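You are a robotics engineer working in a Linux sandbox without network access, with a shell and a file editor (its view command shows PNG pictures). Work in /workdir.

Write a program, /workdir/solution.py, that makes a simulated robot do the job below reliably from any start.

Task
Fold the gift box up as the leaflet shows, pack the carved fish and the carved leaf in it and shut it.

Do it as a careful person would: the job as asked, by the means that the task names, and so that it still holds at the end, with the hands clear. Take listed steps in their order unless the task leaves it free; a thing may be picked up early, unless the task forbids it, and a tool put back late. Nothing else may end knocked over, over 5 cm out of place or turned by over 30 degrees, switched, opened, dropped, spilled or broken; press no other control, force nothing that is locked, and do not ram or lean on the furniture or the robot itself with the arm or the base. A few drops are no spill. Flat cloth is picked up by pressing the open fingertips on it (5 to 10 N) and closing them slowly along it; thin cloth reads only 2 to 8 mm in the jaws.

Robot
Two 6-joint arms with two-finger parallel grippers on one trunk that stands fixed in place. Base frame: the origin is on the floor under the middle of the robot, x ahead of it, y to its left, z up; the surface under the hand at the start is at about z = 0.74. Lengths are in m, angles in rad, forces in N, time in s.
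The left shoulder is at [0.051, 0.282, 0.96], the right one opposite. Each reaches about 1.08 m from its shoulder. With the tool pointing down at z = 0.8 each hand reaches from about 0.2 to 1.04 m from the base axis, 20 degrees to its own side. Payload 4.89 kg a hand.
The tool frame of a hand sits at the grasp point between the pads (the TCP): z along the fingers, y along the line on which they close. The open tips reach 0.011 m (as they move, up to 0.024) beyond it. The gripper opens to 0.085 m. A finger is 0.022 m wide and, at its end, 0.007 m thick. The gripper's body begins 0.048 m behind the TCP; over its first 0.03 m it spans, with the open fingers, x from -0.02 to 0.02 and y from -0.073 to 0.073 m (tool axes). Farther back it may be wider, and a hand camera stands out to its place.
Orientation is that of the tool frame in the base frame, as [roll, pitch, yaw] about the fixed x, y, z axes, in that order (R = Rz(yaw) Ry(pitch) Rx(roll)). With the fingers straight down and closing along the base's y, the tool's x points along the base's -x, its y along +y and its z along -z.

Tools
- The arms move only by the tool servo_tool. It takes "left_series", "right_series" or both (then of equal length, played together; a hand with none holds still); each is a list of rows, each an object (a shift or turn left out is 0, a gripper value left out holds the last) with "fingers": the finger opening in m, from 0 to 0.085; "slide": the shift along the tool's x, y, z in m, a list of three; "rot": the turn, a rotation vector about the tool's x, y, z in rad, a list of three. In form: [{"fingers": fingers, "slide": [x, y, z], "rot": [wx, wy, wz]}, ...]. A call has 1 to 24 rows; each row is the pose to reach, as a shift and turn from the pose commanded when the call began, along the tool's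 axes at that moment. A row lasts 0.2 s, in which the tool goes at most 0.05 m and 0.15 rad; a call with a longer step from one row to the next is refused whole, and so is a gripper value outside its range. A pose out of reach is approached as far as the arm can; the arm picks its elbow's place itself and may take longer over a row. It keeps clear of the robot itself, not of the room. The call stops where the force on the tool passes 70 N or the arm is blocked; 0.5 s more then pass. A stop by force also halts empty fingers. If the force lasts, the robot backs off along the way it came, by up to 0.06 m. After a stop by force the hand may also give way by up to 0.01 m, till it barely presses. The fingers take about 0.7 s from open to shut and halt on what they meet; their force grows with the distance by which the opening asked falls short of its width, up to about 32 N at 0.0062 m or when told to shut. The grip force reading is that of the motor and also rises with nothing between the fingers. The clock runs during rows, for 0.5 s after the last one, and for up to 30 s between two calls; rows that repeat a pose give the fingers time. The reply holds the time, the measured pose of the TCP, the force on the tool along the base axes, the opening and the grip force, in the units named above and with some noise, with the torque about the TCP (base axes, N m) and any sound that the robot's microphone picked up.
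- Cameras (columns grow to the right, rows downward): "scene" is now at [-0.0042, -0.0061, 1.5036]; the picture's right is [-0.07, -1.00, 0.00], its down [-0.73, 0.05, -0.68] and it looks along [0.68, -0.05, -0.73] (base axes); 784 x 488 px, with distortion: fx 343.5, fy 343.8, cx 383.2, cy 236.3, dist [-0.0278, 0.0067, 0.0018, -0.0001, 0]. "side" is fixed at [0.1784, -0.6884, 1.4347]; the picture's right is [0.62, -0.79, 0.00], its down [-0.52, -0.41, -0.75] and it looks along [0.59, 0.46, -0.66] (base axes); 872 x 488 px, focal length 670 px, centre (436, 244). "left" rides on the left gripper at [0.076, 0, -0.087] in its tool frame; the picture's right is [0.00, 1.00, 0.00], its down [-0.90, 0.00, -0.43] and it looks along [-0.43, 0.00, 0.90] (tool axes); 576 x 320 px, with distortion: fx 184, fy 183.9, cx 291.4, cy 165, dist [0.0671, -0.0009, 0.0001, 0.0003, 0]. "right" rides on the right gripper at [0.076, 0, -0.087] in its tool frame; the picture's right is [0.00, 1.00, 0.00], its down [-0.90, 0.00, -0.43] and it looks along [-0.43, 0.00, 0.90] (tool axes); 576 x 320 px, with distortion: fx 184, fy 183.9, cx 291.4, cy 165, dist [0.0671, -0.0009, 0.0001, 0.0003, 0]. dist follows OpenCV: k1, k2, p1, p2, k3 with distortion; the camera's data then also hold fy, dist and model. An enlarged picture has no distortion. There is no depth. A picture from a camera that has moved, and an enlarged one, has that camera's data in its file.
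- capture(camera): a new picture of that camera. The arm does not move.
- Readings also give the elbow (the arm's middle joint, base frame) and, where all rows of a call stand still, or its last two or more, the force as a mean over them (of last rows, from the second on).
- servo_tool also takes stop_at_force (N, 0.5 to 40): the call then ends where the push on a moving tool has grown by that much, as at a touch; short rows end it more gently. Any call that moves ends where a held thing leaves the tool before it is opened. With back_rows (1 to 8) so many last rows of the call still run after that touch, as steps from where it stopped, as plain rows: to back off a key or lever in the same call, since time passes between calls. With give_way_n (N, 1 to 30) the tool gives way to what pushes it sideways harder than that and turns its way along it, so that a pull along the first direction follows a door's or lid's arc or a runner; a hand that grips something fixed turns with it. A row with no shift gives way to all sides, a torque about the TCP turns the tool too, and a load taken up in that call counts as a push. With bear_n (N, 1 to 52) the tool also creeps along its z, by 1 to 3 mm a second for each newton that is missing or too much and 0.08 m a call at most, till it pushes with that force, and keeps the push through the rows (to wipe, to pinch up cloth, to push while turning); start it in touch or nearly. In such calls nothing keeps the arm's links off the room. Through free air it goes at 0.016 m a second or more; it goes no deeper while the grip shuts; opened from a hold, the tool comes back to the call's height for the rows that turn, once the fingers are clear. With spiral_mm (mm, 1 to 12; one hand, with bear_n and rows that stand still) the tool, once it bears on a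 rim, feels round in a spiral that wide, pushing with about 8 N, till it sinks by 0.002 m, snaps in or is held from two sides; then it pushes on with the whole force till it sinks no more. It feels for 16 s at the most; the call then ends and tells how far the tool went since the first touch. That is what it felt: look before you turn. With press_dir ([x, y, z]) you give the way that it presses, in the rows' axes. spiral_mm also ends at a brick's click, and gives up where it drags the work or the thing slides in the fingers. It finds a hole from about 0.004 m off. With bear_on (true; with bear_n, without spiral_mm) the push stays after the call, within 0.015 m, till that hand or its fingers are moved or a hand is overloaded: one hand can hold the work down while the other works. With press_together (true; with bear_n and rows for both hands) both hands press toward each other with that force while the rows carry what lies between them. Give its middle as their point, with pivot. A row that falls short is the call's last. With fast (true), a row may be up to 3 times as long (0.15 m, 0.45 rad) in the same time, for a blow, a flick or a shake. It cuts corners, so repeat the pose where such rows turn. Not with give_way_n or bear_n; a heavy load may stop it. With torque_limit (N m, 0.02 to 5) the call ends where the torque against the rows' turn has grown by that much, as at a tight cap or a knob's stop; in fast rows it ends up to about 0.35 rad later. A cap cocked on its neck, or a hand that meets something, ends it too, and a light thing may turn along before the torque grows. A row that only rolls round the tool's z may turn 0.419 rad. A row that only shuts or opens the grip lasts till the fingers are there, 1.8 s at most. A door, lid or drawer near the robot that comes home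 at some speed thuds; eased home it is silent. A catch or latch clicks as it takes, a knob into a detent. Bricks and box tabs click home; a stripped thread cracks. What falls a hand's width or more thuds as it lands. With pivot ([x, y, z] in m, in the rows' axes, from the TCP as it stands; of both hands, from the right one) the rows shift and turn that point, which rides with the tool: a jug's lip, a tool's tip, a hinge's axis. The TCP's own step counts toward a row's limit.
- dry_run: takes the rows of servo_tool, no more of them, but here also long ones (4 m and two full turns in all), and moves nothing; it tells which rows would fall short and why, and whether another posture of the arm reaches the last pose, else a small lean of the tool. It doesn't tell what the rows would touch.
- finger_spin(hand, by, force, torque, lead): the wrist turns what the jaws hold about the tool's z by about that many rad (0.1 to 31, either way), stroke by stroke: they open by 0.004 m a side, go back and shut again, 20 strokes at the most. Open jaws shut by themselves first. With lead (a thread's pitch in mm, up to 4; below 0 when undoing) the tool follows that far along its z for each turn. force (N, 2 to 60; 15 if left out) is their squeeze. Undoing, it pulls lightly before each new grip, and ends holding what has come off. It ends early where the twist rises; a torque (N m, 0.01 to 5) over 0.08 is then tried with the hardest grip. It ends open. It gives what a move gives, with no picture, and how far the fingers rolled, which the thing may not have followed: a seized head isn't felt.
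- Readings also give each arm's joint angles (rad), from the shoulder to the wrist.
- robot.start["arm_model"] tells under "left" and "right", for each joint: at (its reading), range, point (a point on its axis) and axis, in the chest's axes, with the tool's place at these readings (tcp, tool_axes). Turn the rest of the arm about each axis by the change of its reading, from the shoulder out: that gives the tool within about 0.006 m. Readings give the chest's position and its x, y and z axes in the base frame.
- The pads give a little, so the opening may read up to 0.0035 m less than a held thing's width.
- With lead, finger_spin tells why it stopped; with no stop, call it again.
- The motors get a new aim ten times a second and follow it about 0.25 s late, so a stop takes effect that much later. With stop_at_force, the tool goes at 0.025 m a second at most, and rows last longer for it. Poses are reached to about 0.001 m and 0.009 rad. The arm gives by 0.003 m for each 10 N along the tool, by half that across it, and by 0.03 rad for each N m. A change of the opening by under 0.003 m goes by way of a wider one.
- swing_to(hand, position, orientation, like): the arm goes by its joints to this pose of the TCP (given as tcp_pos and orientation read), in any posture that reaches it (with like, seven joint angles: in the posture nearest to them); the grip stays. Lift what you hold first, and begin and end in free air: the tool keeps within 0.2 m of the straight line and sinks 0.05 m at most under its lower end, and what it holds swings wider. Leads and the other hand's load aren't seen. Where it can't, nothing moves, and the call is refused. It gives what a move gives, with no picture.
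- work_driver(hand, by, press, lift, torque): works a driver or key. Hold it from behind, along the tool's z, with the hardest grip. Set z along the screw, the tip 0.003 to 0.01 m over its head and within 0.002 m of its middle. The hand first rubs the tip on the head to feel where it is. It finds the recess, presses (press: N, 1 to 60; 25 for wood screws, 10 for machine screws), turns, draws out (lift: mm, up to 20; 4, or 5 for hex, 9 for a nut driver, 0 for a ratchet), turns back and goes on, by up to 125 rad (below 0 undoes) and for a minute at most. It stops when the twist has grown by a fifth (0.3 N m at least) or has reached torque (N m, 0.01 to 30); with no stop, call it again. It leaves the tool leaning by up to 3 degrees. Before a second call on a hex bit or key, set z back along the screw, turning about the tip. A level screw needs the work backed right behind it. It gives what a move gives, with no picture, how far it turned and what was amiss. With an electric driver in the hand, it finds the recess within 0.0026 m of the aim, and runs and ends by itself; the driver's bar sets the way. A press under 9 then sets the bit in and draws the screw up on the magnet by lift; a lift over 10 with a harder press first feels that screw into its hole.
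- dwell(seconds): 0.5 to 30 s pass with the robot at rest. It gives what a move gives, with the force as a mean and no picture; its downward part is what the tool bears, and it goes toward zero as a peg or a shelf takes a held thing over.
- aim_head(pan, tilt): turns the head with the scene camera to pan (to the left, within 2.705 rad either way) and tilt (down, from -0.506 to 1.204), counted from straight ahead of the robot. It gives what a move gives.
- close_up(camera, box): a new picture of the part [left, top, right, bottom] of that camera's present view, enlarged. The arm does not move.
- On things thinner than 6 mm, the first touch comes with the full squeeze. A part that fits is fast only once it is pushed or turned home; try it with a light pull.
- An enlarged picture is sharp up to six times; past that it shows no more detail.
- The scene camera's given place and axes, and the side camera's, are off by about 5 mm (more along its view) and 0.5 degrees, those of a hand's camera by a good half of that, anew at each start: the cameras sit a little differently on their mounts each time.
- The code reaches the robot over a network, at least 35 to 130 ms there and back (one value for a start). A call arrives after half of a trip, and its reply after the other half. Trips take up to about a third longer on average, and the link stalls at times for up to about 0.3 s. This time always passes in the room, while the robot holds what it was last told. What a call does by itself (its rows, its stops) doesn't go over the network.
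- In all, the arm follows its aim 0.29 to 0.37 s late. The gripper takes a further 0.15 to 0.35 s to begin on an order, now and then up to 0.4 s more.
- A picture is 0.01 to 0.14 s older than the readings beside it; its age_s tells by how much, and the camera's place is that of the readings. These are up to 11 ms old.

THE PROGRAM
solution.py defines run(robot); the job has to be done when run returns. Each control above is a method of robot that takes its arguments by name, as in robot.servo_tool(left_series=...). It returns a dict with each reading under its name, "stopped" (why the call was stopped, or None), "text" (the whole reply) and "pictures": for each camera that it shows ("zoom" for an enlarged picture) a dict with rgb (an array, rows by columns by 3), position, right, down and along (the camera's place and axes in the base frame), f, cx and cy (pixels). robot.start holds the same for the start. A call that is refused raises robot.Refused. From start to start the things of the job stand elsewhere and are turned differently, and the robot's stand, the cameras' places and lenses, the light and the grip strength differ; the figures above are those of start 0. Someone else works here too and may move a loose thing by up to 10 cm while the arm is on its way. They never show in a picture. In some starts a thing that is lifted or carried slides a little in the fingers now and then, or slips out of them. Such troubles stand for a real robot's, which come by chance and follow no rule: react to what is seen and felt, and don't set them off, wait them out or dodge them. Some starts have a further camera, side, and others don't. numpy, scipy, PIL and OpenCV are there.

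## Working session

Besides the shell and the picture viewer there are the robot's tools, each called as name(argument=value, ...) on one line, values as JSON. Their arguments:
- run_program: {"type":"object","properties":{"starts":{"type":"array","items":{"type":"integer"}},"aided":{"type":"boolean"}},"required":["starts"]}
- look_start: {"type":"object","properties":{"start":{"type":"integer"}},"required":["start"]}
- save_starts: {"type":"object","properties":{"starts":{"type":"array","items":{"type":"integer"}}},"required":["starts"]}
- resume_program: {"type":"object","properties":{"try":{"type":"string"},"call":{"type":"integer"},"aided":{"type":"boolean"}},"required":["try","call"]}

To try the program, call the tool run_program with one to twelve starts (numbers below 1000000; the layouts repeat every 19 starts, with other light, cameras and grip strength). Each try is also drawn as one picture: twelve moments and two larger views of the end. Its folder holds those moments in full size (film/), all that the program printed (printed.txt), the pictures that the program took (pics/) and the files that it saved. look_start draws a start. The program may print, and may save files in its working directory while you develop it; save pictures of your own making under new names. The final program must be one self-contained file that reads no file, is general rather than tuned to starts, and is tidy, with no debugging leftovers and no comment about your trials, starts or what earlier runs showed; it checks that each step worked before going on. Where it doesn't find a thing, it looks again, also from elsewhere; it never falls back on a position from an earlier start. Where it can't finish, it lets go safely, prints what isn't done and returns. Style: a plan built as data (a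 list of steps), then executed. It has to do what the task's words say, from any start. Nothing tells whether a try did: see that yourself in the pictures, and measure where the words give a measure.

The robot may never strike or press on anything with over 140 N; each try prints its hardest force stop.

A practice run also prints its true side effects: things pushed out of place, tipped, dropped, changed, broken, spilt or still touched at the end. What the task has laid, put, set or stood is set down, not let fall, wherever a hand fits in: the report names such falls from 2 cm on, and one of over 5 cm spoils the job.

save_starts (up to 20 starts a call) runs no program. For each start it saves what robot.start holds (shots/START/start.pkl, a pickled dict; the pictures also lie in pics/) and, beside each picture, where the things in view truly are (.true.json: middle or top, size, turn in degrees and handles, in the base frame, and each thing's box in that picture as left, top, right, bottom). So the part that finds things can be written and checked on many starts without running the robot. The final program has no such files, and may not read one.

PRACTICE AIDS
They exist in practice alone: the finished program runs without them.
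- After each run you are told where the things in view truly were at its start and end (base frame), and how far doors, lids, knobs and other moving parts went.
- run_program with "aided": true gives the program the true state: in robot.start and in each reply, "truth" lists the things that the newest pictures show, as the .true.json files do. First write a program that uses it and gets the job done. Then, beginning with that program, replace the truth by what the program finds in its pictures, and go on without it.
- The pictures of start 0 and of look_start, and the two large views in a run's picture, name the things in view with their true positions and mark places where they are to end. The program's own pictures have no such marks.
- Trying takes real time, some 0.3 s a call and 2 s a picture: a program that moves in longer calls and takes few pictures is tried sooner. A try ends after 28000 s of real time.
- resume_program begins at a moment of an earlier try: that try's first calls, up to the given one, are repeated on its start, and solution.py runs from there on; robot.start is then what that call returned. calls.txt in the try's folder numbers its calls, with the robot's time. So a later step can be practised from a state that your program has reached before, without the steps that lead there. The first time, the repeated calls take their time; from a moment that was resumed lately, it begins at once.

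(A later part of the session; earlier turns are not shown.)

```bash
cd /workdir && ls && ls runs | tail -30
```

```text
L
S
arm2.py
bak
build.py
col.py
dev_head.py
dev_tail.py
devlib.py
e1.py
e2.py
e_lid_flatten.bak
ed.py
geo0.py
kin.py
lib.py
mont.py
pics
probe_tail.py
r1.py
reach.py
rect.py
routes.pkl
runs
shots
sim.py
solution.py
src
start0
t1.py
t2.py
t3.py
t4.py
t5.py
t6.py
t7.py
tr.py
034_start6
035_start18
036_start20
036_start21
036_start22
036_start23
036_start24
036_start25
036_start26
036_start30
037_start13
037_start19
037_start27
037_start28
037_start29
037_start33
037_start34
037_start35
037_start36
037_start44
038_start1008
038_start1009
038_start1010
038_start1011
038_start1012
038_start1014
038_start1018
038_start1019
038_start1025
038_start1026
```

```bash
cd /workdir && cat src/a_base.py src/b_see.py
```

```text
"""Fold the gift box as its leaflet shows, pack the carved fish and leaf, and shut it.

Lengths are in mm and angles in degrees; they are converted where the robot is called.
The box frame has its origin on the table under the middle of the box's floor, with x
toward its right side, y toward its lid and z up.
"""
import re
from collections import Counter, namedtuple
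from contextlib import suppress
from itertools import takewhile

import cv2
import numpy as np
from scipy import ndimage, optimize, stats
from scipy.spatial.transform import Rotation

EX, EY, EZ = np.eye(3)
HANDS = ("left", "right")
SIGN = {"left": -1, "right": 1}
OTHER = {"left": "right", "right": "left"}

TABLE_Z = 740.0
PAD_HALF = 11.0         # half the width of a fingertip
PAD_THICK = 7.0
FULL_GAP = 85.0

Pose = namedtuple("Pose", "p R gap")


class StepFailed(Exception):
    """A step did not have the result that it should have."""


def require(condition, trouble):
    if not condition:
        raise StepFailed(trouble)


# ---------------------------------------------------------------- geometry

def unit(v):
    return np.asarray(v, float) / np.linalg.norm(v)


def turn(axis, degrees):
    return Rotation.from_rotvec(unit(axis) * np.radians(degrees)).as_matrix()


def sin(degrees):
    return np.sin(np.radians(degrees))


def cos(degrees):
    return np.cos(np.radians(degrees))


def wrap(degrees):
    return (degrees + 180) % 360 - 180


def span(first, last, step):
    """Evenly spaced values from first to last, at most step apart."""
    return np.linspace(first, last, int(np.ceil(abs(last - first) / step)) + 1)


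def pointing_down(heading):
    """Tool axes with the fingers straight down and the hand camera toward heading."""
    return turn(EZ, heading) @ np.diag([1.0, -1.0, -1.0])


def tip_reach(gap):
    """How far the fingertips stand beyond the TCP; they swing on links as they open."""
    return np.sqrt(57.5 ** 2 - (gap / 2 - 5.7) ** 2) - 33.1


def tip_pose(point, R, gap=0.0, corner=(0.0, 0.0)):
    """The pose that puts a point of the fingertips' end plane (tool x, y) at point."""
    return Pose(np.asarray(point, float) - R @ [corner[0], corner[1], tip_reach(gap)], R, gap)


def raised(pose, by):
    return pose._replace(p=pose.p + by * EZ)


class Frame:
    """An upright frame: a place and a turn about the vertical."""

    def __init__(self, origin, yaw):
        self.origin, self.yaw, self.R = np.array(origin, float), float(yaw), turn(EZ, yaw)

    def world(self, points):
        return self.origin + np.asarray(points, float) @ self.R.T

    def local(self, points):
        return (np.asarray(points, float) - self.origin) @ self.R

    def shifted(self, by):
        return Frame(self.world(by), self.yaw)

    def pose(self, point, R, gap=0.0, corner=(0.0, 0.0)):
        return tip_pose(self.world(point), self.R @ R, gap, corner)


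# ---------------------------------------------------------------- arms

class Arms:
    """Plays absolute poses through servo_tool and keeps the newest readings."""

    def __init__(self, robot):
        self.robot = robot
        self.reply = robot.start
        self.heard = ""
        self.aim = {hand: self.measured(hand) for hand in HANDS}

    def measured(self, hand):
        R = Rotation.from_euler("xyz", self.reply[hand + "_orientation"]).as_matrix()
        return Pose(1000 * np.array(self.reply[hand + "_tcp_pos"]), R, min(self.gap(hand), FULL_GAP))

    def gap(self, hand):
        return 1000 * self.reply[hand + "_finger_gap"]

    def tip(self, hand, corner=(0.0, 0.0)):
        pose = self.measured(hand)
        return pose.p + pose.R @ [corner[0], corner[1], tip_reach(pose.gap)]

    def force(self, hand):
        return np.array(self.reply.get(hand + "_mean force", self.reply[hand + "_wrist_force"]))

    def move(self, hand, poses, **options):
        self.move_both({hand: poses}, **options)

    def move_both(self, paths, step=40.0, settle=0, carrying=False):
        """Go through the poses, at most step mm a row, then stand still for settle rows."""
        rows = self._rows(paths, step)
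        rows += rows[-1:] * settle
        while rows:
            count = int(np.ceil(len(rows) / np.ceil(len(rows) / 24)))
            stop = self._play(rows[:count])
            if not stop:
                rows = rows[count:]
            elif "left the tool" in stop and not carrying:      # card sliding out of a loose pinch
                done = min(int(re.search(r"row (\d+)", stop).group(1)), len(rows) - 1)
                rows = self._rows({hand: [row[hand] for row in rows[done:]] for hand in paths}, step)
            else:
                raise StepFailed("a move ended early: " + stop)

    def feel(self, hand, poses, newtons, step=3.0):
        """Go slowly through the poses; tell whether the hand was stopped on the way."""
        return bool(self._play(self._rows({hand: poses}, step), stop_at_force=newtons))

    def _play(self, rows, **options):
        series = {hand + "_series": [self._relative(hand, row[hand]) for row in rows] for hand in rows[0]}
        self.reply = self.robot.servo_tool(**series, **options)
        self.aim.update(rows[-1])
        self.heard += self.reply["text"]
        fell_short = "out of reach" in self.reply["text"]
        if self.reply["stopped"] or fell_short:
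            for hand in HANDS:
                self.take_aim(hand)
        require(not fell_short, "a pose is out of reach")
        return self.reply["stopped"]

    def take_aim(self, hand):
        """The robot has changed its commanded pose by itself; go on from where the hand is."""
        self.aim[hand] = self.measured(hand)._replace(gap=self.aim[hand].gap)

    def press(self, hand, direction, newtons, reach=12.0):
        """Creep along direction until the hand pushes that hard; give the way that it went."""
        gone = 0.0
        for _ in range(12):
            lacking = newtons + self.force(hand) @ direction
            if abs(lacking) < 0.15 * newtons:
                return gone
            step = min(lacking / 2.8, 3.0)
            gone += step
            if gone > reach:
                break
            self.move(hand, [self.aim[hand]._replace(p=self.aim[hand].p + step * direction)], settle=2)
        raise StepFailed(f"the {hand} hand did not feel what it should press on")

    def set_gap(self, hand, gap, settle=0):
        self.move(hand, [self.aim[hand]._replace(gap=gap)], settle=settle)

    def travel(self, goals, height, **options):
        """Take the hands up until their tips are that high over the table, across, and down to their goals."""
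        def lifted(pose):
            return raised(pose, max(0, TABLE_Z + height - pose.p[2] - pose.R[2, 2] * tip_reach(pose.gap)))
        self.move_both({hand: [lifted(self.aim[hand]), lifted(goal), goal] for hand, goal in goals.items()}, **options)

    def _rows(self, paths, step):
        rows, last = [], {hand: self.aim[hand] for hand in paths}
        for i in range(max(map(len, paths.values()))):
            goal = {hand: path[min(i, len(path) - 1)] for hand, path in paths.items()}
            shift = {hand: goal[hand].p - last[hand].p for hand in paths}
            spin = {hand: Rotation.from_matrix(goal[hand].R @ last[hand].R.T).as_rotvec() for hand in paths}
            count = max(1, *(int(np.ceil(max(np.linalg.norm(shift[hand]) / step,
                                             np.linalg.norm(spin[hand]) / 0.145))) for hand in paths))
            for part in np.arange(1, count + 1) / count:
                rows.append({hand: Pose(last[hand].p + part * shift[hand],
                                        Rotation.from_rotvec(part * spin[hand]).as_matrix() @ last[hand].R,
                                        goal[hand].gap) for hand in paths})
            last = goal
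        return rows

    def _relative(self, hand, pose):
        aim = self.aim[hand]
        return {"slide": ((pose.p - aim.p) @ aim.R / 1000).tolist(),
                "rot": Rotation.from_matrix(aim.R.T @ pose.R).as_rotvec().tolist(),
                "fingers": float(np.clip(pose.gap, 0, FULL_GAP)) / 1000}


# ---------------------------------------------------------------- the shape of the box

CARD, MID = 3.0, 1.5    # thickness of the card and height of its creases
SIDE_X, WALL_Y, EAR_Y, WING_X, BLANK_X = 86.5, 66.5, 63.3, 82.3, 131.8
WALL, LID = 45.0, 123.0
OVERHANG_Y = 92.0       # from the table's edge to the middle of the box while it is folded

Panel = namedtuple("Panel", "parent way outline")       # the outline begins on the crease


def strip(y0, x0, y1, x1):
    return [(x0, y0), (x1, y1), (-x1, y1), (-x0, y0)]


PANELS = {
    "floor": Panel(None, EY, strip(-WALL_Y, SIDE_X, WALL_Y, SIDE_X)),
    "front wall": Panel("floor", -EY, strip(-WALL_Y, 88, -111.6, 88)),
    "wall top": Panel("front wall", -EY, strip(-111.6, 84, -118.4, 84)),
    "inner wall": Panel("wall top", -EY, strip(-118.4, 81.5, -161.6, 81.5)),
    "back wall": Panel("floor", EY, strip(WALL_Y, SIDE_X, 111.5, SIDE_X)),
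    "lid": Panel("back wall", EY, strip(111.5, WING_X, 234.5, WING_X)),
    "flap": Panel("lid", EY, strip(234.5, 77, 271.5, 65.5)),
}
for side, s in SIGN.items():
    for name, parent, way, outline in (
            ("side", "floor", s * EX, [(SIDE_X, -EAR_Y), (BLANK_X, -EAR_Y), (BLANK_X, EAR_Y), (SIDE_X, EAR_Y)]),
            ("front ear", side + " side", -EY, [(90, -EAR_Y), (130, -EAR_Y), (130, -101), (120, -121.3), (90, -121.3)]),
            ("back ear", side + " side", EY, [(90, EAR_Y), (130, EAR_Y), (130, 96), (120, 115), (90, 115)]),
            ("tab", "inner wall", -EY, [(31, -161.6), (31, -164.6), (65, -164.6), (65, -161.6)]),
            ("wing", "lid", s * EX, [(WING_X, 118.5), (97, 125), (107, 137.5), (119.3, 159), (119.3, 214), (WING_X, 228)])):
        PANELS[f"{side} {name}"] = Panel(parent, way, [(s * x, y) for x, y in outline])


def creases(name):
    """The creases between a panel and the floor, each named after the panel that it carries."""
    return [name] + creases(PANELS[name].parent) if PANELS[name].parent else []


def slabs(folds):
    """The corners of every panel in the box frame when the creases are bent by these angles."""
    result = []
    for name, panel in PANELS.items():
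        corners = np.array([(x, y, z) for x, y in panel.outline for z in (0, CARD)], float)
        for crease in creases(name):
            pivot = (*PANELS[crease].outline[0], MID)
            corners = (corners - pivot) @ turn(np.cross(PANELS[crease].way, EZ), folds.get(crease, 0)).T + pivot
        result.append(corners)
    return result


def painted(shape, point_sets):
    """A mask of the convex hulls of these sets of (column, row) points."""
    mask = np.zeros(shape, np.uint8)
    for points in point_sets:
        cv2.fillConvexPoly(mask, cv2.convexHull(np.round(16 * points).astype(np.int32)), 1, shift=4)
    return mask


def sampled(image, pixels):
    return ndimage.map_coordinates(image.astype(np.float32), [pixels[..., 1], pixels[..., 0]], order=1)


# ---------------------------------------------------------------- seeing

MOUNT_DOUBT = {"scene": (4, 4, 6, 0.4, 0.4, 0.4), "left": (2, 2, 3, 0.2, 0.2, 0.2), "right": (2, 2, 3, 0.2, 0.2, 0.2)}


class View:
    """A picture. Its hues, red and blue, are in per cent against green and counted from the table's."""

    def __init__(self, eyes, camera, picture):
        self.eyes, self.camera, self.picture = eyes, camera, picture
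        logs = 100 * np.log(cv2.GaussianBlur(picture["rgb"].astype(np.float32), (0, 0), 0.8) + 4)
        hues = np.dstack([logs[..., 0] - logs[..., 1], logs[..., 2] - logs[..., 1], logs[..., 1]])
        green = (hues[..., 0] < -13) & (hues[..., 1] < -2) & (hues[..., 2] > 400)
        if green.mean() > 0.03:
            eyes.table_hues[camera] = np.median(hues[green], axis=0)
        red, blue, light = np.moveaxis(hues - eyes.table_hues[camera], 2, 0)
        lit, warm, purple = light > -110, red - blue, red + blue
        self.red, self.light, self.shape = red, light, red.shape
        self.table = lit & (red < 11) & (abs(blue) < 9)
        self.grey = ~self.table & (warm < 24)
        self.card = lit & (red > 25) & (red < 55) & (blue < -8) & (purple > 8) & (purple < 30)
        self.carving = {        # the woods differ little from the card, so several limits are tried
            "fish": [(light > -60) & (purple > 6) & (purple < 28) & (warm > 24) & (warm < most) for most in (44, 48, 52, 56)],
            "leaf": [lit & (warm > 30) & (warm < 80) & (purple > least) & (purple < 58) for least in (24, 28, 32)]}

    def project(self, points, mount=None):
        """Pixels of these points; mount is the shift and turn by which the camera is off its given place."""
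        lens, mount = self.picture, self.eyes.mounts[self.camera] if mount is None else mount
        seen = (points - 1000 * np.array(lens["position"])) @ np.array([lens["right"], lens["down"], lens["along"]]).T
        seen = (seen - mount[:3]) @ Rotation.from_rotvec(mount[3:], degrees=True).as_matrix()
        x, y = (np.clip(seen[..., i] / np.maximum(seen[..., 2], 1), -3, 3) for i in (0, 1))
        k1, k2, p1, p2, k3 = lens.get("dist", np.zeros(5))
        r2 = x * x + y * y
        radial = 1 + r2 * (k1 + r2 * (k2 + r2 * k3))
        u = x * radial + 2 * p1 * x * y + p2 * (r2 + 2 * x * x)
        v = y * radial + 2 * p2 * x * y + p1 * (r2 + 2 * y * y)
        return np.stack([lens["cx"] + lens["f"] * u, lens["cy"] + lens.get("fy", lens["f"]) * v], -1) - 0.5

    def outline(self, box, folds):
        """Silhouette points of the panels that are flat or square, and the way out of it in the picture."""
        panels = slabs(folds)
        pixels = [self.project(box.world(corners)) for corners in panels]
        points, normals = [], []
        for name, corners, at in zip(PANELS, panels, pixels):
            if any(folds.get(crease, 0) % 90 for crease in creases(name)):
                continue
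            hull = cv2.convexHull(at.astype(np.float32), returnPoints=False)[:, 0]
            for a, b in zip(hull, np.roll(hull, -1)):
                count = int(np.linalg.norm(corners[b] - corners[a]) / 5)
                if count > 1 and np.linalg.norm(at[b] - at[a]) > 4:
                    points += list(np.linspace(corners[a], corners[b], count + 1)[1:-1])
                    normals += [unit((at[b] - at[a])[::-1] * (1, -1))] * (count - 1)
        points, normals = np.array(points), np.array(normals)
        free = sampled(1 - painted(self.shape, pixels), self.project(box.world(points)) + 4 * normals) > 0.9
        return points[free], normals[free]

    def edges(self, box, folds, reach):
        """Silhouette points, their normals, and the pixels within reach at which the card ends.

        It gives way to the table's hue or, beyond the table, to something darker.
        """
        points, normals = self.outline(box, folds)
        steps = np.arange(-reach - 3, reach + 4)
        pixels = self.project(box.world(points))
        card, table, red, light = (sampled(image, pixels[:, None] + steps[:, None] * normals[:, None])
                                   for image in (self.card, self.table, self.red, self.light))
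        on_table, darker = table[:, 5:] > 0.5, (light[:, :-5] - light[:, 5:] > 25) & (points[:, 1:2] < -OVERHANG_Y)
        halfway = (light[:, :-5] + light[:, 5:]) / 2
        before = np.where(on_table, red[:, 2:-3] - 18.5, light[:, 2:-3] - halfway)
        after = np.where(on_table, red[:, 3:-2] - 18.5, light[:, 3:-2] - halfway)
        crossing = (card[:, :-5] > 0.5) & (on_table | darker) & (before > 0) & (after <= 0)
        offsets = np.where(crossing, steps[2:-3] + before / np.maximum(before - after, 1e-3), np.inf)
        offset = offsets[np.arange(len(points)), abs(offsets).argmin(axis=1)]
        found = np.isfinite(offset)
        return points[found], normals[found], pixels[found] + offset[found, None] * normals[found]

    def agreement(self, box, folds):
        """Pixels of card less pixels of table within the silhouette."""
        inside = painted(self.shape, [self.project(box.world(corners)) for corners in slabs(folds)]) > 0
        return int(self.card[inside].sum()) - int(self.table[inside].sum())


class Chart:
    """A square grid on a level plane; its columns run along the base's x and its rows along y."""

    def __init__(self, middle, radius, cell):
        self.cell, self.corner = cell, np.asarray(middle, float) - (radius, radius, 0)
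        steps = np.arange(0, 2 * radius + cell / 2, cell)
        self.points = self.corner + np.dstack([*np.meshgrid(steps, steps), np.zeros((len(steps),) * 2)])

    def of(self, view, image):
        return sampled(image, view.project(self.points))

    def read(self, values, points):
        return sampled(values, (points - self.corner)[..., :2] / self.cell)

    def match(self, values, pattern, yaws, border):
        """The frame at which pattern(yaw), a list of convex pieces, best covers the positive values."""
        best = (-np.inf, None)
        for yaw in yaws:
            pieces = [piece[:, :2] / self.cell for piece in pattern(yaw)]
            half = int(max(abs(piece).max() for piece in pieces)) + border + 1
            inside = painted((2 * half + 1,) * 2, [piece + half for piece in pieces])
            stencil = 2.0 * inside - ndimage.binary_dilation(inside, iterations=border)
            scores = cv2.filter2D(values, -1, stencil / abs(stencil).sum(), borderType=cv2.BORDER_CONSTANT)
            if scores.max() > best[0]:
                best = scores.max(), Frame(self.points.reshape(-1, 3)[scores.argmax()], yaw)
        return best


class Eyes:
    """Takes the pictures, fits the box to them and learns how the cameras sit on their mounts."""

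    def __init__(self, robot):
        self.robot = robot
        self.mounts = {camera: np.zeros(6) for camera in MOUNT_DOUBT}
        self.table_hues = {camera: np.array([-22.0, -11.0, 490.0]) for camera in MOUNT_DOUBT}
        self.overview = None

    def look(self, camera):
        view = View(self, camera, self.robot.capture(camera=camera)["pictures"][camera])
        if camera == "scene":
            self.overview = view
        return view

    def close_up(self, points):
        """An enlarged picture from the head that takes in these points."""
        whole = self.overview or self.look("scene")
        pixels, size = whole.project(np.asarray(points, float)), np.array(whole.shape[::-1])
        half = size * np.clip((np.ptp(pixels, axis=0) / size).max(), 1 / 6, 1) / 2
        middle = np.clip((pixels.min(axis=0) + pixels.max(axis=0)) / 2, half, size - half)
        reply = self.robot.close_up(camera="scene", box=[*map(float, middle - half), *map(float, middle + half)])
        return View(self, "scene", reply["pictures"]["zoom"])

    def search(self, view, folds, near, radius, yaws):
        """Where the box roughly is, by its silhouette as the camera casts it on the table; and how surely."""
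        eye = 1000 * np.array(view.picture["position"]) - near

        def cast(yaw):
            turned = [corners @ turn(EZ, yaw).T for corners in slabs(folds)]
            return [eye + (corners - eye) * eye[2] / (eye[2] - corners[:, 2:]) for corners in turned]
        chart = Chart(near, radius, 4)
        return chart.match(chart.of(view, view.card) - chart.of(view, view.table), cast, yaws, 5)

    def fit(self, views, box, folds, reaches=(16, 8, 4, 3)):
        """Fit the box to its edges in the views; give it with the length of edge, in mm, that fits in each.

        Views from several cameras also tell how these sit on their mounts.
        """
        cameras = sorted({view.camera for view in views})
        doubt = {camera: np.array(MOUNT_DOUBT[camera]) for camera in cameras} if len(cameras) > 1 else {}

        def unpack(values):
            mounts = {camera: doubt[camera] * row for camera, row in zip(doubt, values[3:].reshape(-1, 6))}
            return Frame((values[0], values[1], TABLE_Z), values[2]), mounts

        def misses(values):
            frame, mounts = unpack(values)
            return [((view.project(frame.world(points), mounts.get(view.camera)) - pixels) * normals).sum(axis=1)
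                    for view, (points, normals, pixels) in zip(views, edges)]

        def costs(values, scale):
            miss = np.concatenate(misses(values))
            return np.concatenate([miss / np.sqrt(1 + (miss / scale) ** 2) ** 0.9, (values[:3] - guess) / 30, 2 * values[3:]])
        guess = np.array([*box.origin[:2], box.yaw])
        values = np.concatenate([guess] + [self.mounts[camera] / doubt[camera] for camera in doubt])
        for reach in reaches:
            edges = [view.edges(box, folds, reach) for view in views]
            values = optimize.least_squares(costs, values, args=(reach / 3,), max_nfev=25).x
            box, mounts = unpack(values)
            self.mounts.update(mounts)
        return box, [5 * int((abs(miss) < 1.5).sum()) for miss in misses(values)]
```

```bash
cd /workdir && cat src/d_fold.py src/f_pack.py
```

```text
# ---------------------------------------------------------------- the tray

def locate(job):
    """Find the box anew, where it was or else farther off, from the head or else from a hand; give the view."""
    eyes, folds = job.eyes, job.folds
    for camera in ("scene", "scene", "left", "right", "scene"):
        view = eyes.close_up(surroundings(job.box)) if camera == "scene" else eyes.look(camera)
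        box, (length,) = eyes.fit([view], job.box, folds, (10, 5, 3))
        elsewhere = eyes.search(view, folds, job.box.origin, 420, job.box.yaw + np.arange(-48, 49, 4))[1]
        elsewhere, (other_length,) = eyes.fit([view], elsewhere, folds)
        note(job, f'locate {length} {other_length} {job.box.local(elsewhere.origin)[:2]}', box=box)
        if other_length > 1.2 * length + 50:
            box, length = elsewhere, other_length
        if length >= 150:
            shift, job.box = np.linalg.norm(box.origin - job.box.origin), box
            if shift < 20:
                return view
    raise StepFailed("the box is not seen")


def check_fold(job, crease, unfolded):
    """See that the box looks as job.folds has it, and not as it would with this crease at the other angle."""
    view = locate(job)
    folded, failed = (view.agreement(job.box, folds) for folds in (job.folds, {**job.folds, crease: unfolded}))
    note(job, f'check {crease} {folded} {folded - failed}')
    if failed > folded + 40:
        job.folds[crease] = unfolded
        raise StepFailed(f"the {crease} is not folded")


def hold_floor(job, hand, x=40.0, y=0.0, lean=25.0, back=0.0):
    """Take over pressing the box's floor on the table, with shut fingers that lean out of the other hand's way."""
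    arms, s = job.arms, SIGN[hand]
    R = turn(EX, -back) @ turn(EY, lean * s) @ outward(hand)
    lowest = -np.sign(R[2, :2].round(3)) * (PAD_HALF, PAD_THICK)

    def at(z):
        return job.box.pose((s * x, y, z), R, 0, lowest)
    if job.holder == hand:
        return
    if not job.holder:
        locate(job)
    arms.travel({hand: at(8)}, 70)
    arms.move(hand, [at(-14)], step=5, settle=2)
    require(arms.tip(hand, lowest)[2] < TABLE_Z + 8, "something lies on the floor of the box")
    arms.press(hand, -EZ, 34)
    aim = arms.aim[hand]
    arms.move(hand, [aim._replace(p=aim.p + arms.force(hand) * (1, 1, 0) / 2.9)], settle=2)     # no sideways push
    note(job, 'hold', hand, lowest)
    if job.holder:
        lift_off(job, job.holder)
    job.holder = hand


def lift_off(job, hand):
    """Raise the hand out of the box, a little toward its shoulder."""
    aim = job.arms.aim[hand]
    inward = np.append(unit(SHOULDER[hand] - aim.p[:2]), 0)
    job.arms.move(hand, [raised(aim, 20), raised(aim, 55), raised(aim._replace(p=aim.p + 8 * inward), 85)])
    if job.holder == hand:
        job.holder = None


def raise_side(job, hand):
    """Lift the side by pushing on its edge, and bend it far over so that it springs back to upright."""
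    arms, s = job.arms, SIGN[hand]
    corner = (-PAD_HALF, 0)

    def at(x, z):
        return job.box.pose((s * x, 0, z), outward(hand), 0, corner)

    def arc(radius, angle):
        return at(SIDE_X + radius * cos(angle) + MID * sin(angle), MID + radius * sin(angle) - MID * cos(angle))
    hold_floor(job, OTHER[hand])
    arms.travel({hand: at(139, 6)}, 70)
    arms.move(hand, [at(138, -1), at(124, -1.5)], step=3.5, settle=2)
    note(job, 'edge', hand, corner)
    require(s * arms.force(hand) @ job.box.R[:, 0] > 8, "the edge of the side is not felt")
    arms.move(hand, [arc(37.5, a) for a in span(0, 60, 6)], settle=2)
    arms.move(hand, [arc(np.interp(a, (60, 100, 135), (37.5, 39, 42)), a) for a in span(68, 138, 8)], settle=2)
    arms.move(hand, [arc(42, a) for a in span(144, 176, 6)], settle=2)
    note(job, 'flat', hand, corner)
    arms.move(hand, [arc(42, 140), arc(44, 115), at(75, 50), at(80, 70)], step=12)
    job.folds.update({hand + " side": 85, hand + " front ear": -38, hand + " back ear": -38})
    check_fold(job, hand + " side", 0)


def fold_ear(job, hand, end):
    """Sweep the ear in with one finger while the other backs the side, and pinch its crease."""
    arms, s = job.arms, SIGN[hand]
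    way, pinch = (1, 0) if end == "back" else (-1, 17)

    def at(x, y, z=18, gap=36):
        return job.box.pose((s * x, way * y, z), pointing_down(-90), gap)
    hold_floor(job, OTHER[hand])
    arms.travel({hand: at(164, 98)}, 70)
    arms.move(hand, [at(84, 98), at(74, 85), at(74, 66), at(72.5, 58), at(72.5, 42)], step=12, settle=2)
    arms.move(hand, [at(75, 42, gap=22)] * 2 + [at(79, 42, gap=pinch)] * 2 + [at(81, 42, gap=pinch)], settle=2)
    note(job, 'pinched', hand)
    pinched = arms.gap(hand)
    arms.move(hand, [at(80, 42, gap=21)] * 3 + [at(76, 42, gap=26)] * 2 + [at(72.5, 42)] * 2)
    arms.move(hand, [at(72.5, 58), at(74, 80), at(74, 85, 70)], step=20)
    require(pinched > 1.5 * CARD, "the ear is not in the jaws")
    job.folds[f"{hand} {end} ear"] = 88
    check_fold(job, f"{hand} {end} ear", -38)


def at_front(job, hand, y, z, lean, gap=FULL_GAP, depth=0.0):
    """The jaws astride the front wall; (y, z) is on the outer pad, depth from its tip."""
    s, R = SIGN[hand], turn(EX, lean) @ outward(hand)
    return job.box.pose((s * 15, y, z) + depth * R[:, 2], R, gap, (0, s * gap / 2))


def crease_front(job, hand):
    """Get a finger under the flaps beyond the table's edge and bend them at the top of the wall."""
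    arms = job.arms

    def under_end(angle, lean, radius=93):
        return at_front(job, hand, -WALL_Y - radius * cos(angle), radius * sin(angle), lean, 48, 15)

    def about_top(angle, radius, depth):
        y, z = -111 - radius * cos(angle) - MID * sin(angle), 7 + radius * sin(angle) - MID * cos(angle)
        return at_front(job, hand, y, z, 0, 48, depth)
    start = under_end(0, 30, 105)
    arms.travel({hand: start}, 100)
    arms.move(hand, [under_end(a, 30) for a in span(0, 20, 5)] + [under_end(20, k) for k in span(24, 0, 8)], step=9, settle=2)
    note(job, '20', hand)
    arms.move(hand, [about_top(a, 49, 15) for a in span(36, 88, 8)], settle=2)
    arms.move(hand, [about_top(a, 34, 0) for a in span(96, 136, 9)], settle=2)
    note(job, '130', hand)
    require(np.linalg.norm(arms.force(hand)) > 1.5, "the inner wall is not felt")
    arms.move(hand, [at_front(job, hand, y, z, 0, 48) for y, z in ((-112, 42), (-125, 62))], step=20)
    job.folds["wall top"] = 57


def raise_front(job, hand):
    """Stand the front wall up against the ears, its top crease bent beforehand so that it will roll inward."""
    arms = job.arms

    def at(*place):
        return at_front(job, hand, *place)

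    def about_foot(angle, radius):
        return at(-WALL_Y - radius * cos(angle), MID + radius * sin(angle), 50)
    if job.holder:
        lift_off(job, job.holder)
    hold_floor(job, OTHER[hand], 0, 38, 20, 30)
    locate(job)
    if "wall top" not in job.folds:
        crease_front(job, hand)
        arms.move(hand, [at(-125 - 30 * k, 62 - 17 * k, 35 * k) for k in span(0, 1, 0.2)])
    else:
        arms.travel({hand: at(-155, 45, 35)}, 130)
    arms.move(hand, [at(-136, 8, 45), at(-123, -4, 50), about_foot(-7, 44)], step=25)
    note(job, 'under', hand)
    arms.move(hand, [about_foot(a, np.interp(a, (30, 80), (43, 39))) for a in span(0, 84, 8)], settle=2)
    note(job, '86', hand)
    require(np.linalg.norm(arms.force(hand)) > 1.2, "the front wall is not felt")
    job.folds["front wall"] = 45


def roll_front(job, hand):
    """Roll the inner wall over the ears, and rock the pinched wall until its tabs snap into their slots."""
    arms, s = job.arms, SIGN[hand]

    def at(*place):
        return at_front(job, hand, *place)

    def on_top(z):
        return job.box.pose((s * 30, -63, z), turn(EY, 15 * s) @ outward(hand), 0, (PAD_HALF, 0))
    arms.move(hand, [at(-70, 39, 50, gap) for gap in span(80, 42, 5.5)], settle=1)
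    arms.move(hand, [at(-70, 39, lean, 42) for lean in span(43, 0, 8)]
              + [at(-69, z, 0, gap) for z, gap in ((32, 42), (26, 38), (20, 34), (15, 30), (11, 26), (9, 26))], step=4, settle=2)
    note(job, 'down', hand)
    arms.move(hand, [at(-68, 9, 0, 19)._replace(gap=0)], settle=3)
    for _ in range(4):
        for lean in (14, -5):
            arms.move(hand, [at(-68, 9, lean, max(arms.gap(hand) - 6, 10))._replace(gap=0)], settle=1)
            note(job, f'lean {lean}', hand)
        if arms.gap(hand) < 11:
            break
    arms.move(hand, [at(-68, 9, 0, 10)._replace(gap=0)], settle=1)
    thickness = arms.gap(hand)
    arms.set_gap(hand, 26, settle=3)
    arms.travel({hand: on_top(55)}, 85, settle=1)
    require(thickness < 11.5, "the inner wall does not come home")
    arms.move(hand, [on_top(40)], step=5, settle=2)
    note(job, 'seated', hand, (PAD_HALF, 0))
    lift_off(job, job.holder)
    lift_off(job, hand)
    require(arms.heard.count("click") >= 2, "the tabs did not click into their slots")
    job.folds = {name: 90 for name in PANELS if name.endswith(("side", "ear")) or name in ("front wall", "wall top", "inner wall")}


# ---------------------------------------------------------------- packing

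def oval(middle, length, width, sharpness):
    along = np.cos(np.linspace(0, np.pi, 13))
    return [(middle + length / 2 * x, s * width / 2 * (1 - x * x) ** sharpness) for x in along for s in (-1, 1)]


CARVINGS = {"fish": [oval(11, 86, 41, 0.5), [(-28, 7), (-55, 17), (-55, -17), (-28, -7)]],
            "leaf": [oval(8, 93, 50, 0.8), [(-35, 3), (-54, 3), (-54, -3), (-35, -3)]]}
WIDEST = 8.0            # where along a carving it is gripped
WAIST = 10.0            # half its height
BOARD = 9.0
SLANT = 30.0            # the carvings are too long to lie square in the box


def carving_at(name, frame):
    return [frame.world(np.pad(piece, ((0, 0), (0, 1)))) for piece in CARVINGS[name]]


def spot(view, name, middle, radius, cell, yaws):
    chart = Chart(middle, radius, cell)
    shown = [2 * ndimage.grey_closing(chart.of(view, mask), int(4 / cell) + 2) - 1 for mask in view.carving[name]]
    matches = [chart.match(values, lambda yaw: carving_at(name, Frame((0, 0, 0), yaw)), yaws, int(np.ceil(8 / cell)))
               for values in shown]
    return max(matches, key=lambda match: match[0])


def see_carving(view, name, middle, radius, sureness):
    """The frame of the carving on the level of middle, or None where it does not show so surely."""
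    rough = spot(view, name, middle, radius, 4, range(0, 360, 10))[1]
    yaws = [rough.yaw + half + a for half in (0, 180) for a in range(-10, 11, 2)]
    score, frame = spot(view, name, rough.origin, 90, 1.2, yaws)
    note(None, f'see {name} {score:.2f} {frame.origin} {wrap(frame.yaw):.0f}')
    return frame if score > sureness else None


def facing_robot(yaw):
    """Of the two headings along yaw, the one that the wrist has most room about."""
    return 165 + wrap(2 * (yaw - 165)) / 2


def look_down(job, hand, frame, height=145.0):
    """A picture from the hand, with its camera straight above the frame or as nearly as the arm reaches."""
    heading = facing_robot(frame.yaw)
    offset = frame.origin[:2] - 55 * np.array([cos(heading), sin(heading)]) - SHOULDER[hand]
    x, y = SHOULDER[hand] + offset * min(1, REACH / np.linalg.norm(offset))
    job.arms.travel({hand: tip_pose((x, y, TABLE_Z + height), pointing_down(heading), FULL_GAP)}, 140, settle=1)
    return job.eyes.look(hand)


def inspect(job, hand, name, frame):
    """The frame of the carving as the hand sees it from right above, or None where it is not."""
    for _ in range(3):
        last, frame = frame, see_carving(look_down(job, hand, frame), name, frame.origin, 200, 0.64)
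        if frame is None or np.linalg.norm(frame.origin - last.origin) < 25:
            return frame


def sightings(job, hand, name):
    """Where the carving may be: as seen from the head, then from the hand over the box and over the table."""
    box, level, s = job.box, BOARD + WAIST, SIGN[hand]
    view = job.eyes.close_up(box.world([(s * x, y, 0) for x in (-130, 560) for y in (-OVERHANG_Y, 400)]))
    hidden = [box.world(corners) for panel, corners in zip(PANELS, slabs(job.folds)) if "lid" in creases(panel)]
    for _ in range(3):
        shown = painted(view.shape, map(view.project, hidden)) == 0
        view.carving[name] = [mask & shown for mask in view.carving[name]]
        frame = see_carving(view, name, box.world((s * 215, 230, level)), 350, 0.4)
        if frame:
            yield frame
            hidden += carving_at(name, frame)
    for x, y in ((0, 0), (280, 30), (280, 220)):
        place = box.shifted((s * x, y, level))
        frame = see_carving(look_down(job, hand, Frame(place.origin, 180), 190), name, place.origin, 260, 0.55)
        if frame:
            yield frame


def find_carving(job, hand, name):
    for sighting in sightings(job, hand, name):
        in_reach = np.linalg.norm(sighting.origin[:2] - SHOULDER[hand]) < REACH + 60
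        if in_reach and SIGN[hand] * job.box.local(sighting.origin)[0] > -SIDE_X:
            frame = inspect(job, hand, name, sighting)
            if frame:
                return frame
    raise StepFailed(f"the {name} is not seen")


def touch_down(job, hand, height):
    """Lower the hand until it touches, slowly once its tips are under that height; give their height."""
    arms = job.arms

    def at(z):
        return raised(arms.aim[hand], TABLE_Z + z - arms.tip(hand)[2])
    if not arms.feel(hand, [at(height)], 5, step=5):
        arms.feel(hand, [at(-2)], 3, step=1.5)
    return arms.tip(hand)[2] - TABLE_Z


def pick(job, hand, name, frame):
    """Grip the carving across its widest part, with the fingertips just above what it lies on."""
    arms, width = job.arms, np.ptp(CARVINGS[name][0], axis=0)[1]
    grip = Frame((*frame.world((WIDEST, 0, 0))[:2], TABLE_Z), facing_robot(frame.yaw))
    arms.move(hand, [grip.pose((0, 0, z), pointing_down(0), width + 16) for z in (90, 56)], settle=1)
    touch_down(job, hand, 16)
    arms.move(hand, [raised(arms.aim[hand], 6)])
    arms.set_gap(hand, 0, settle=3)
    note(job, 'gripped', hand)
    if abs(arms.gap(hand) - width) > 5:
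        arms.set_gap(hand, width + 12, settle=2)
        lift_off(job, hand)
        raise StepFailed(f"the {name} is not in the jaws")


def place_for(job, name, x, yaw):
    """The carving's frame in the box, aslant and nearest to yaw, with room in front of it for the lid's flap."""
    frame = Frame(job.box.world((x, 0, CARD + WAIST)), yaw + wrap(2 * (job.box.yaw + 90 - SLANT - yaw)) / 2)
    ys = job.box.local(np.concatenate(carving_at(name, frame)))[:, 1]
    return Frame(job.box.world((x, 5 - (ys.min() + ys.max()) / 2, CARD + WAIST)), frame.yaw)


def stow(job, hand, name, frame, x):
    """Carry the carving in over the side, see how it lies in the jaws, and set it down; give its place."""
    arms, width, picked = job.arms, job.arms.gap(hand), job.arms.aim[hand]
    beside, over = (job.box.pose((across, 0, 68), pointing_down(-90 - SLANT), width)._replace(gap=0)
                    for across in (np.clip(job.box.local(picked.p)[0], -200, 200), x))
    way = [raised(picked, over.p[2] - picked.p[2]), beside, over]
    arms.move(hand, way, step=30, settle=1, carrying=True)
    require(arms.gap(hand) > width - 15, f"the {name} slipped out of the jaws")
    locate(job)
    swing = over.R @ picked.R.T
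    held = Frame(over.p + swing @ (frame.origin - picked.p), frame.yaw + np.degrees(np.arctan2(swing[1, 0], swing[0, 0])))
    held = see_carving(job.eyes.look(hand), name, arms.tip(hand) + (0, 0, WAIST - 3), 90, 0.65) or held
    place = place_for(job, name, x, held.yaw)
    swing = turn(EZ, place.yaw - held.yaw)
    above = Pose(np.append((place.origin + swing @ (over.p - held.origin))[:2], over.p[2]), swing @ over.R, 0)
    note(job, f'carried {(above.p - over.p) @ job.box.R}', hand)
    arms.move(hand, [above], step=15, settle=1, carrying=True)
    blocked = touch_down(job, hand, 14) > 24 and arms.gap(hand) > width - 15
    note(job, 'down', hand)
    if blocked:
        arms.move(hand, [above] + way[::-1], step=30, settle=1, carrying=True)
        touch_down(job, hand, 24)
    arms.set_gap(hand, width + 9, settle=2)
    lift_off(job, hand)
    require(not blocked, f"the {name} does not go into the box")
    return place


def is_packed(job, name, frame, x):
    outline = job.box.local(np.concatenate(carving_at(name, frame)))
    note(job, f'packed? {outline.min(axis=0)} {outline.max(axis=0)}')
    return (abs(outline[:, 0]).max() < 83 and -57 < outline[:, 1].min() and outline[:, 1].max() < 64
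            and abs(job.box.local(frame.origin)[0] - x) < 12)


def pack(job, hand, name, x):
    park(job)
    locate(job)
    frame = find_carving(job, hand, name)
    if not is_packed(job, name, frame, x):
        pick(job, hand, name, frame)
        frame = inspect(job, hand, name, stow(job, hand, name, frame, x))
        require(frame and is_packed(job, name, frame, x), f"the {name} does not lie in its place in the box")
```

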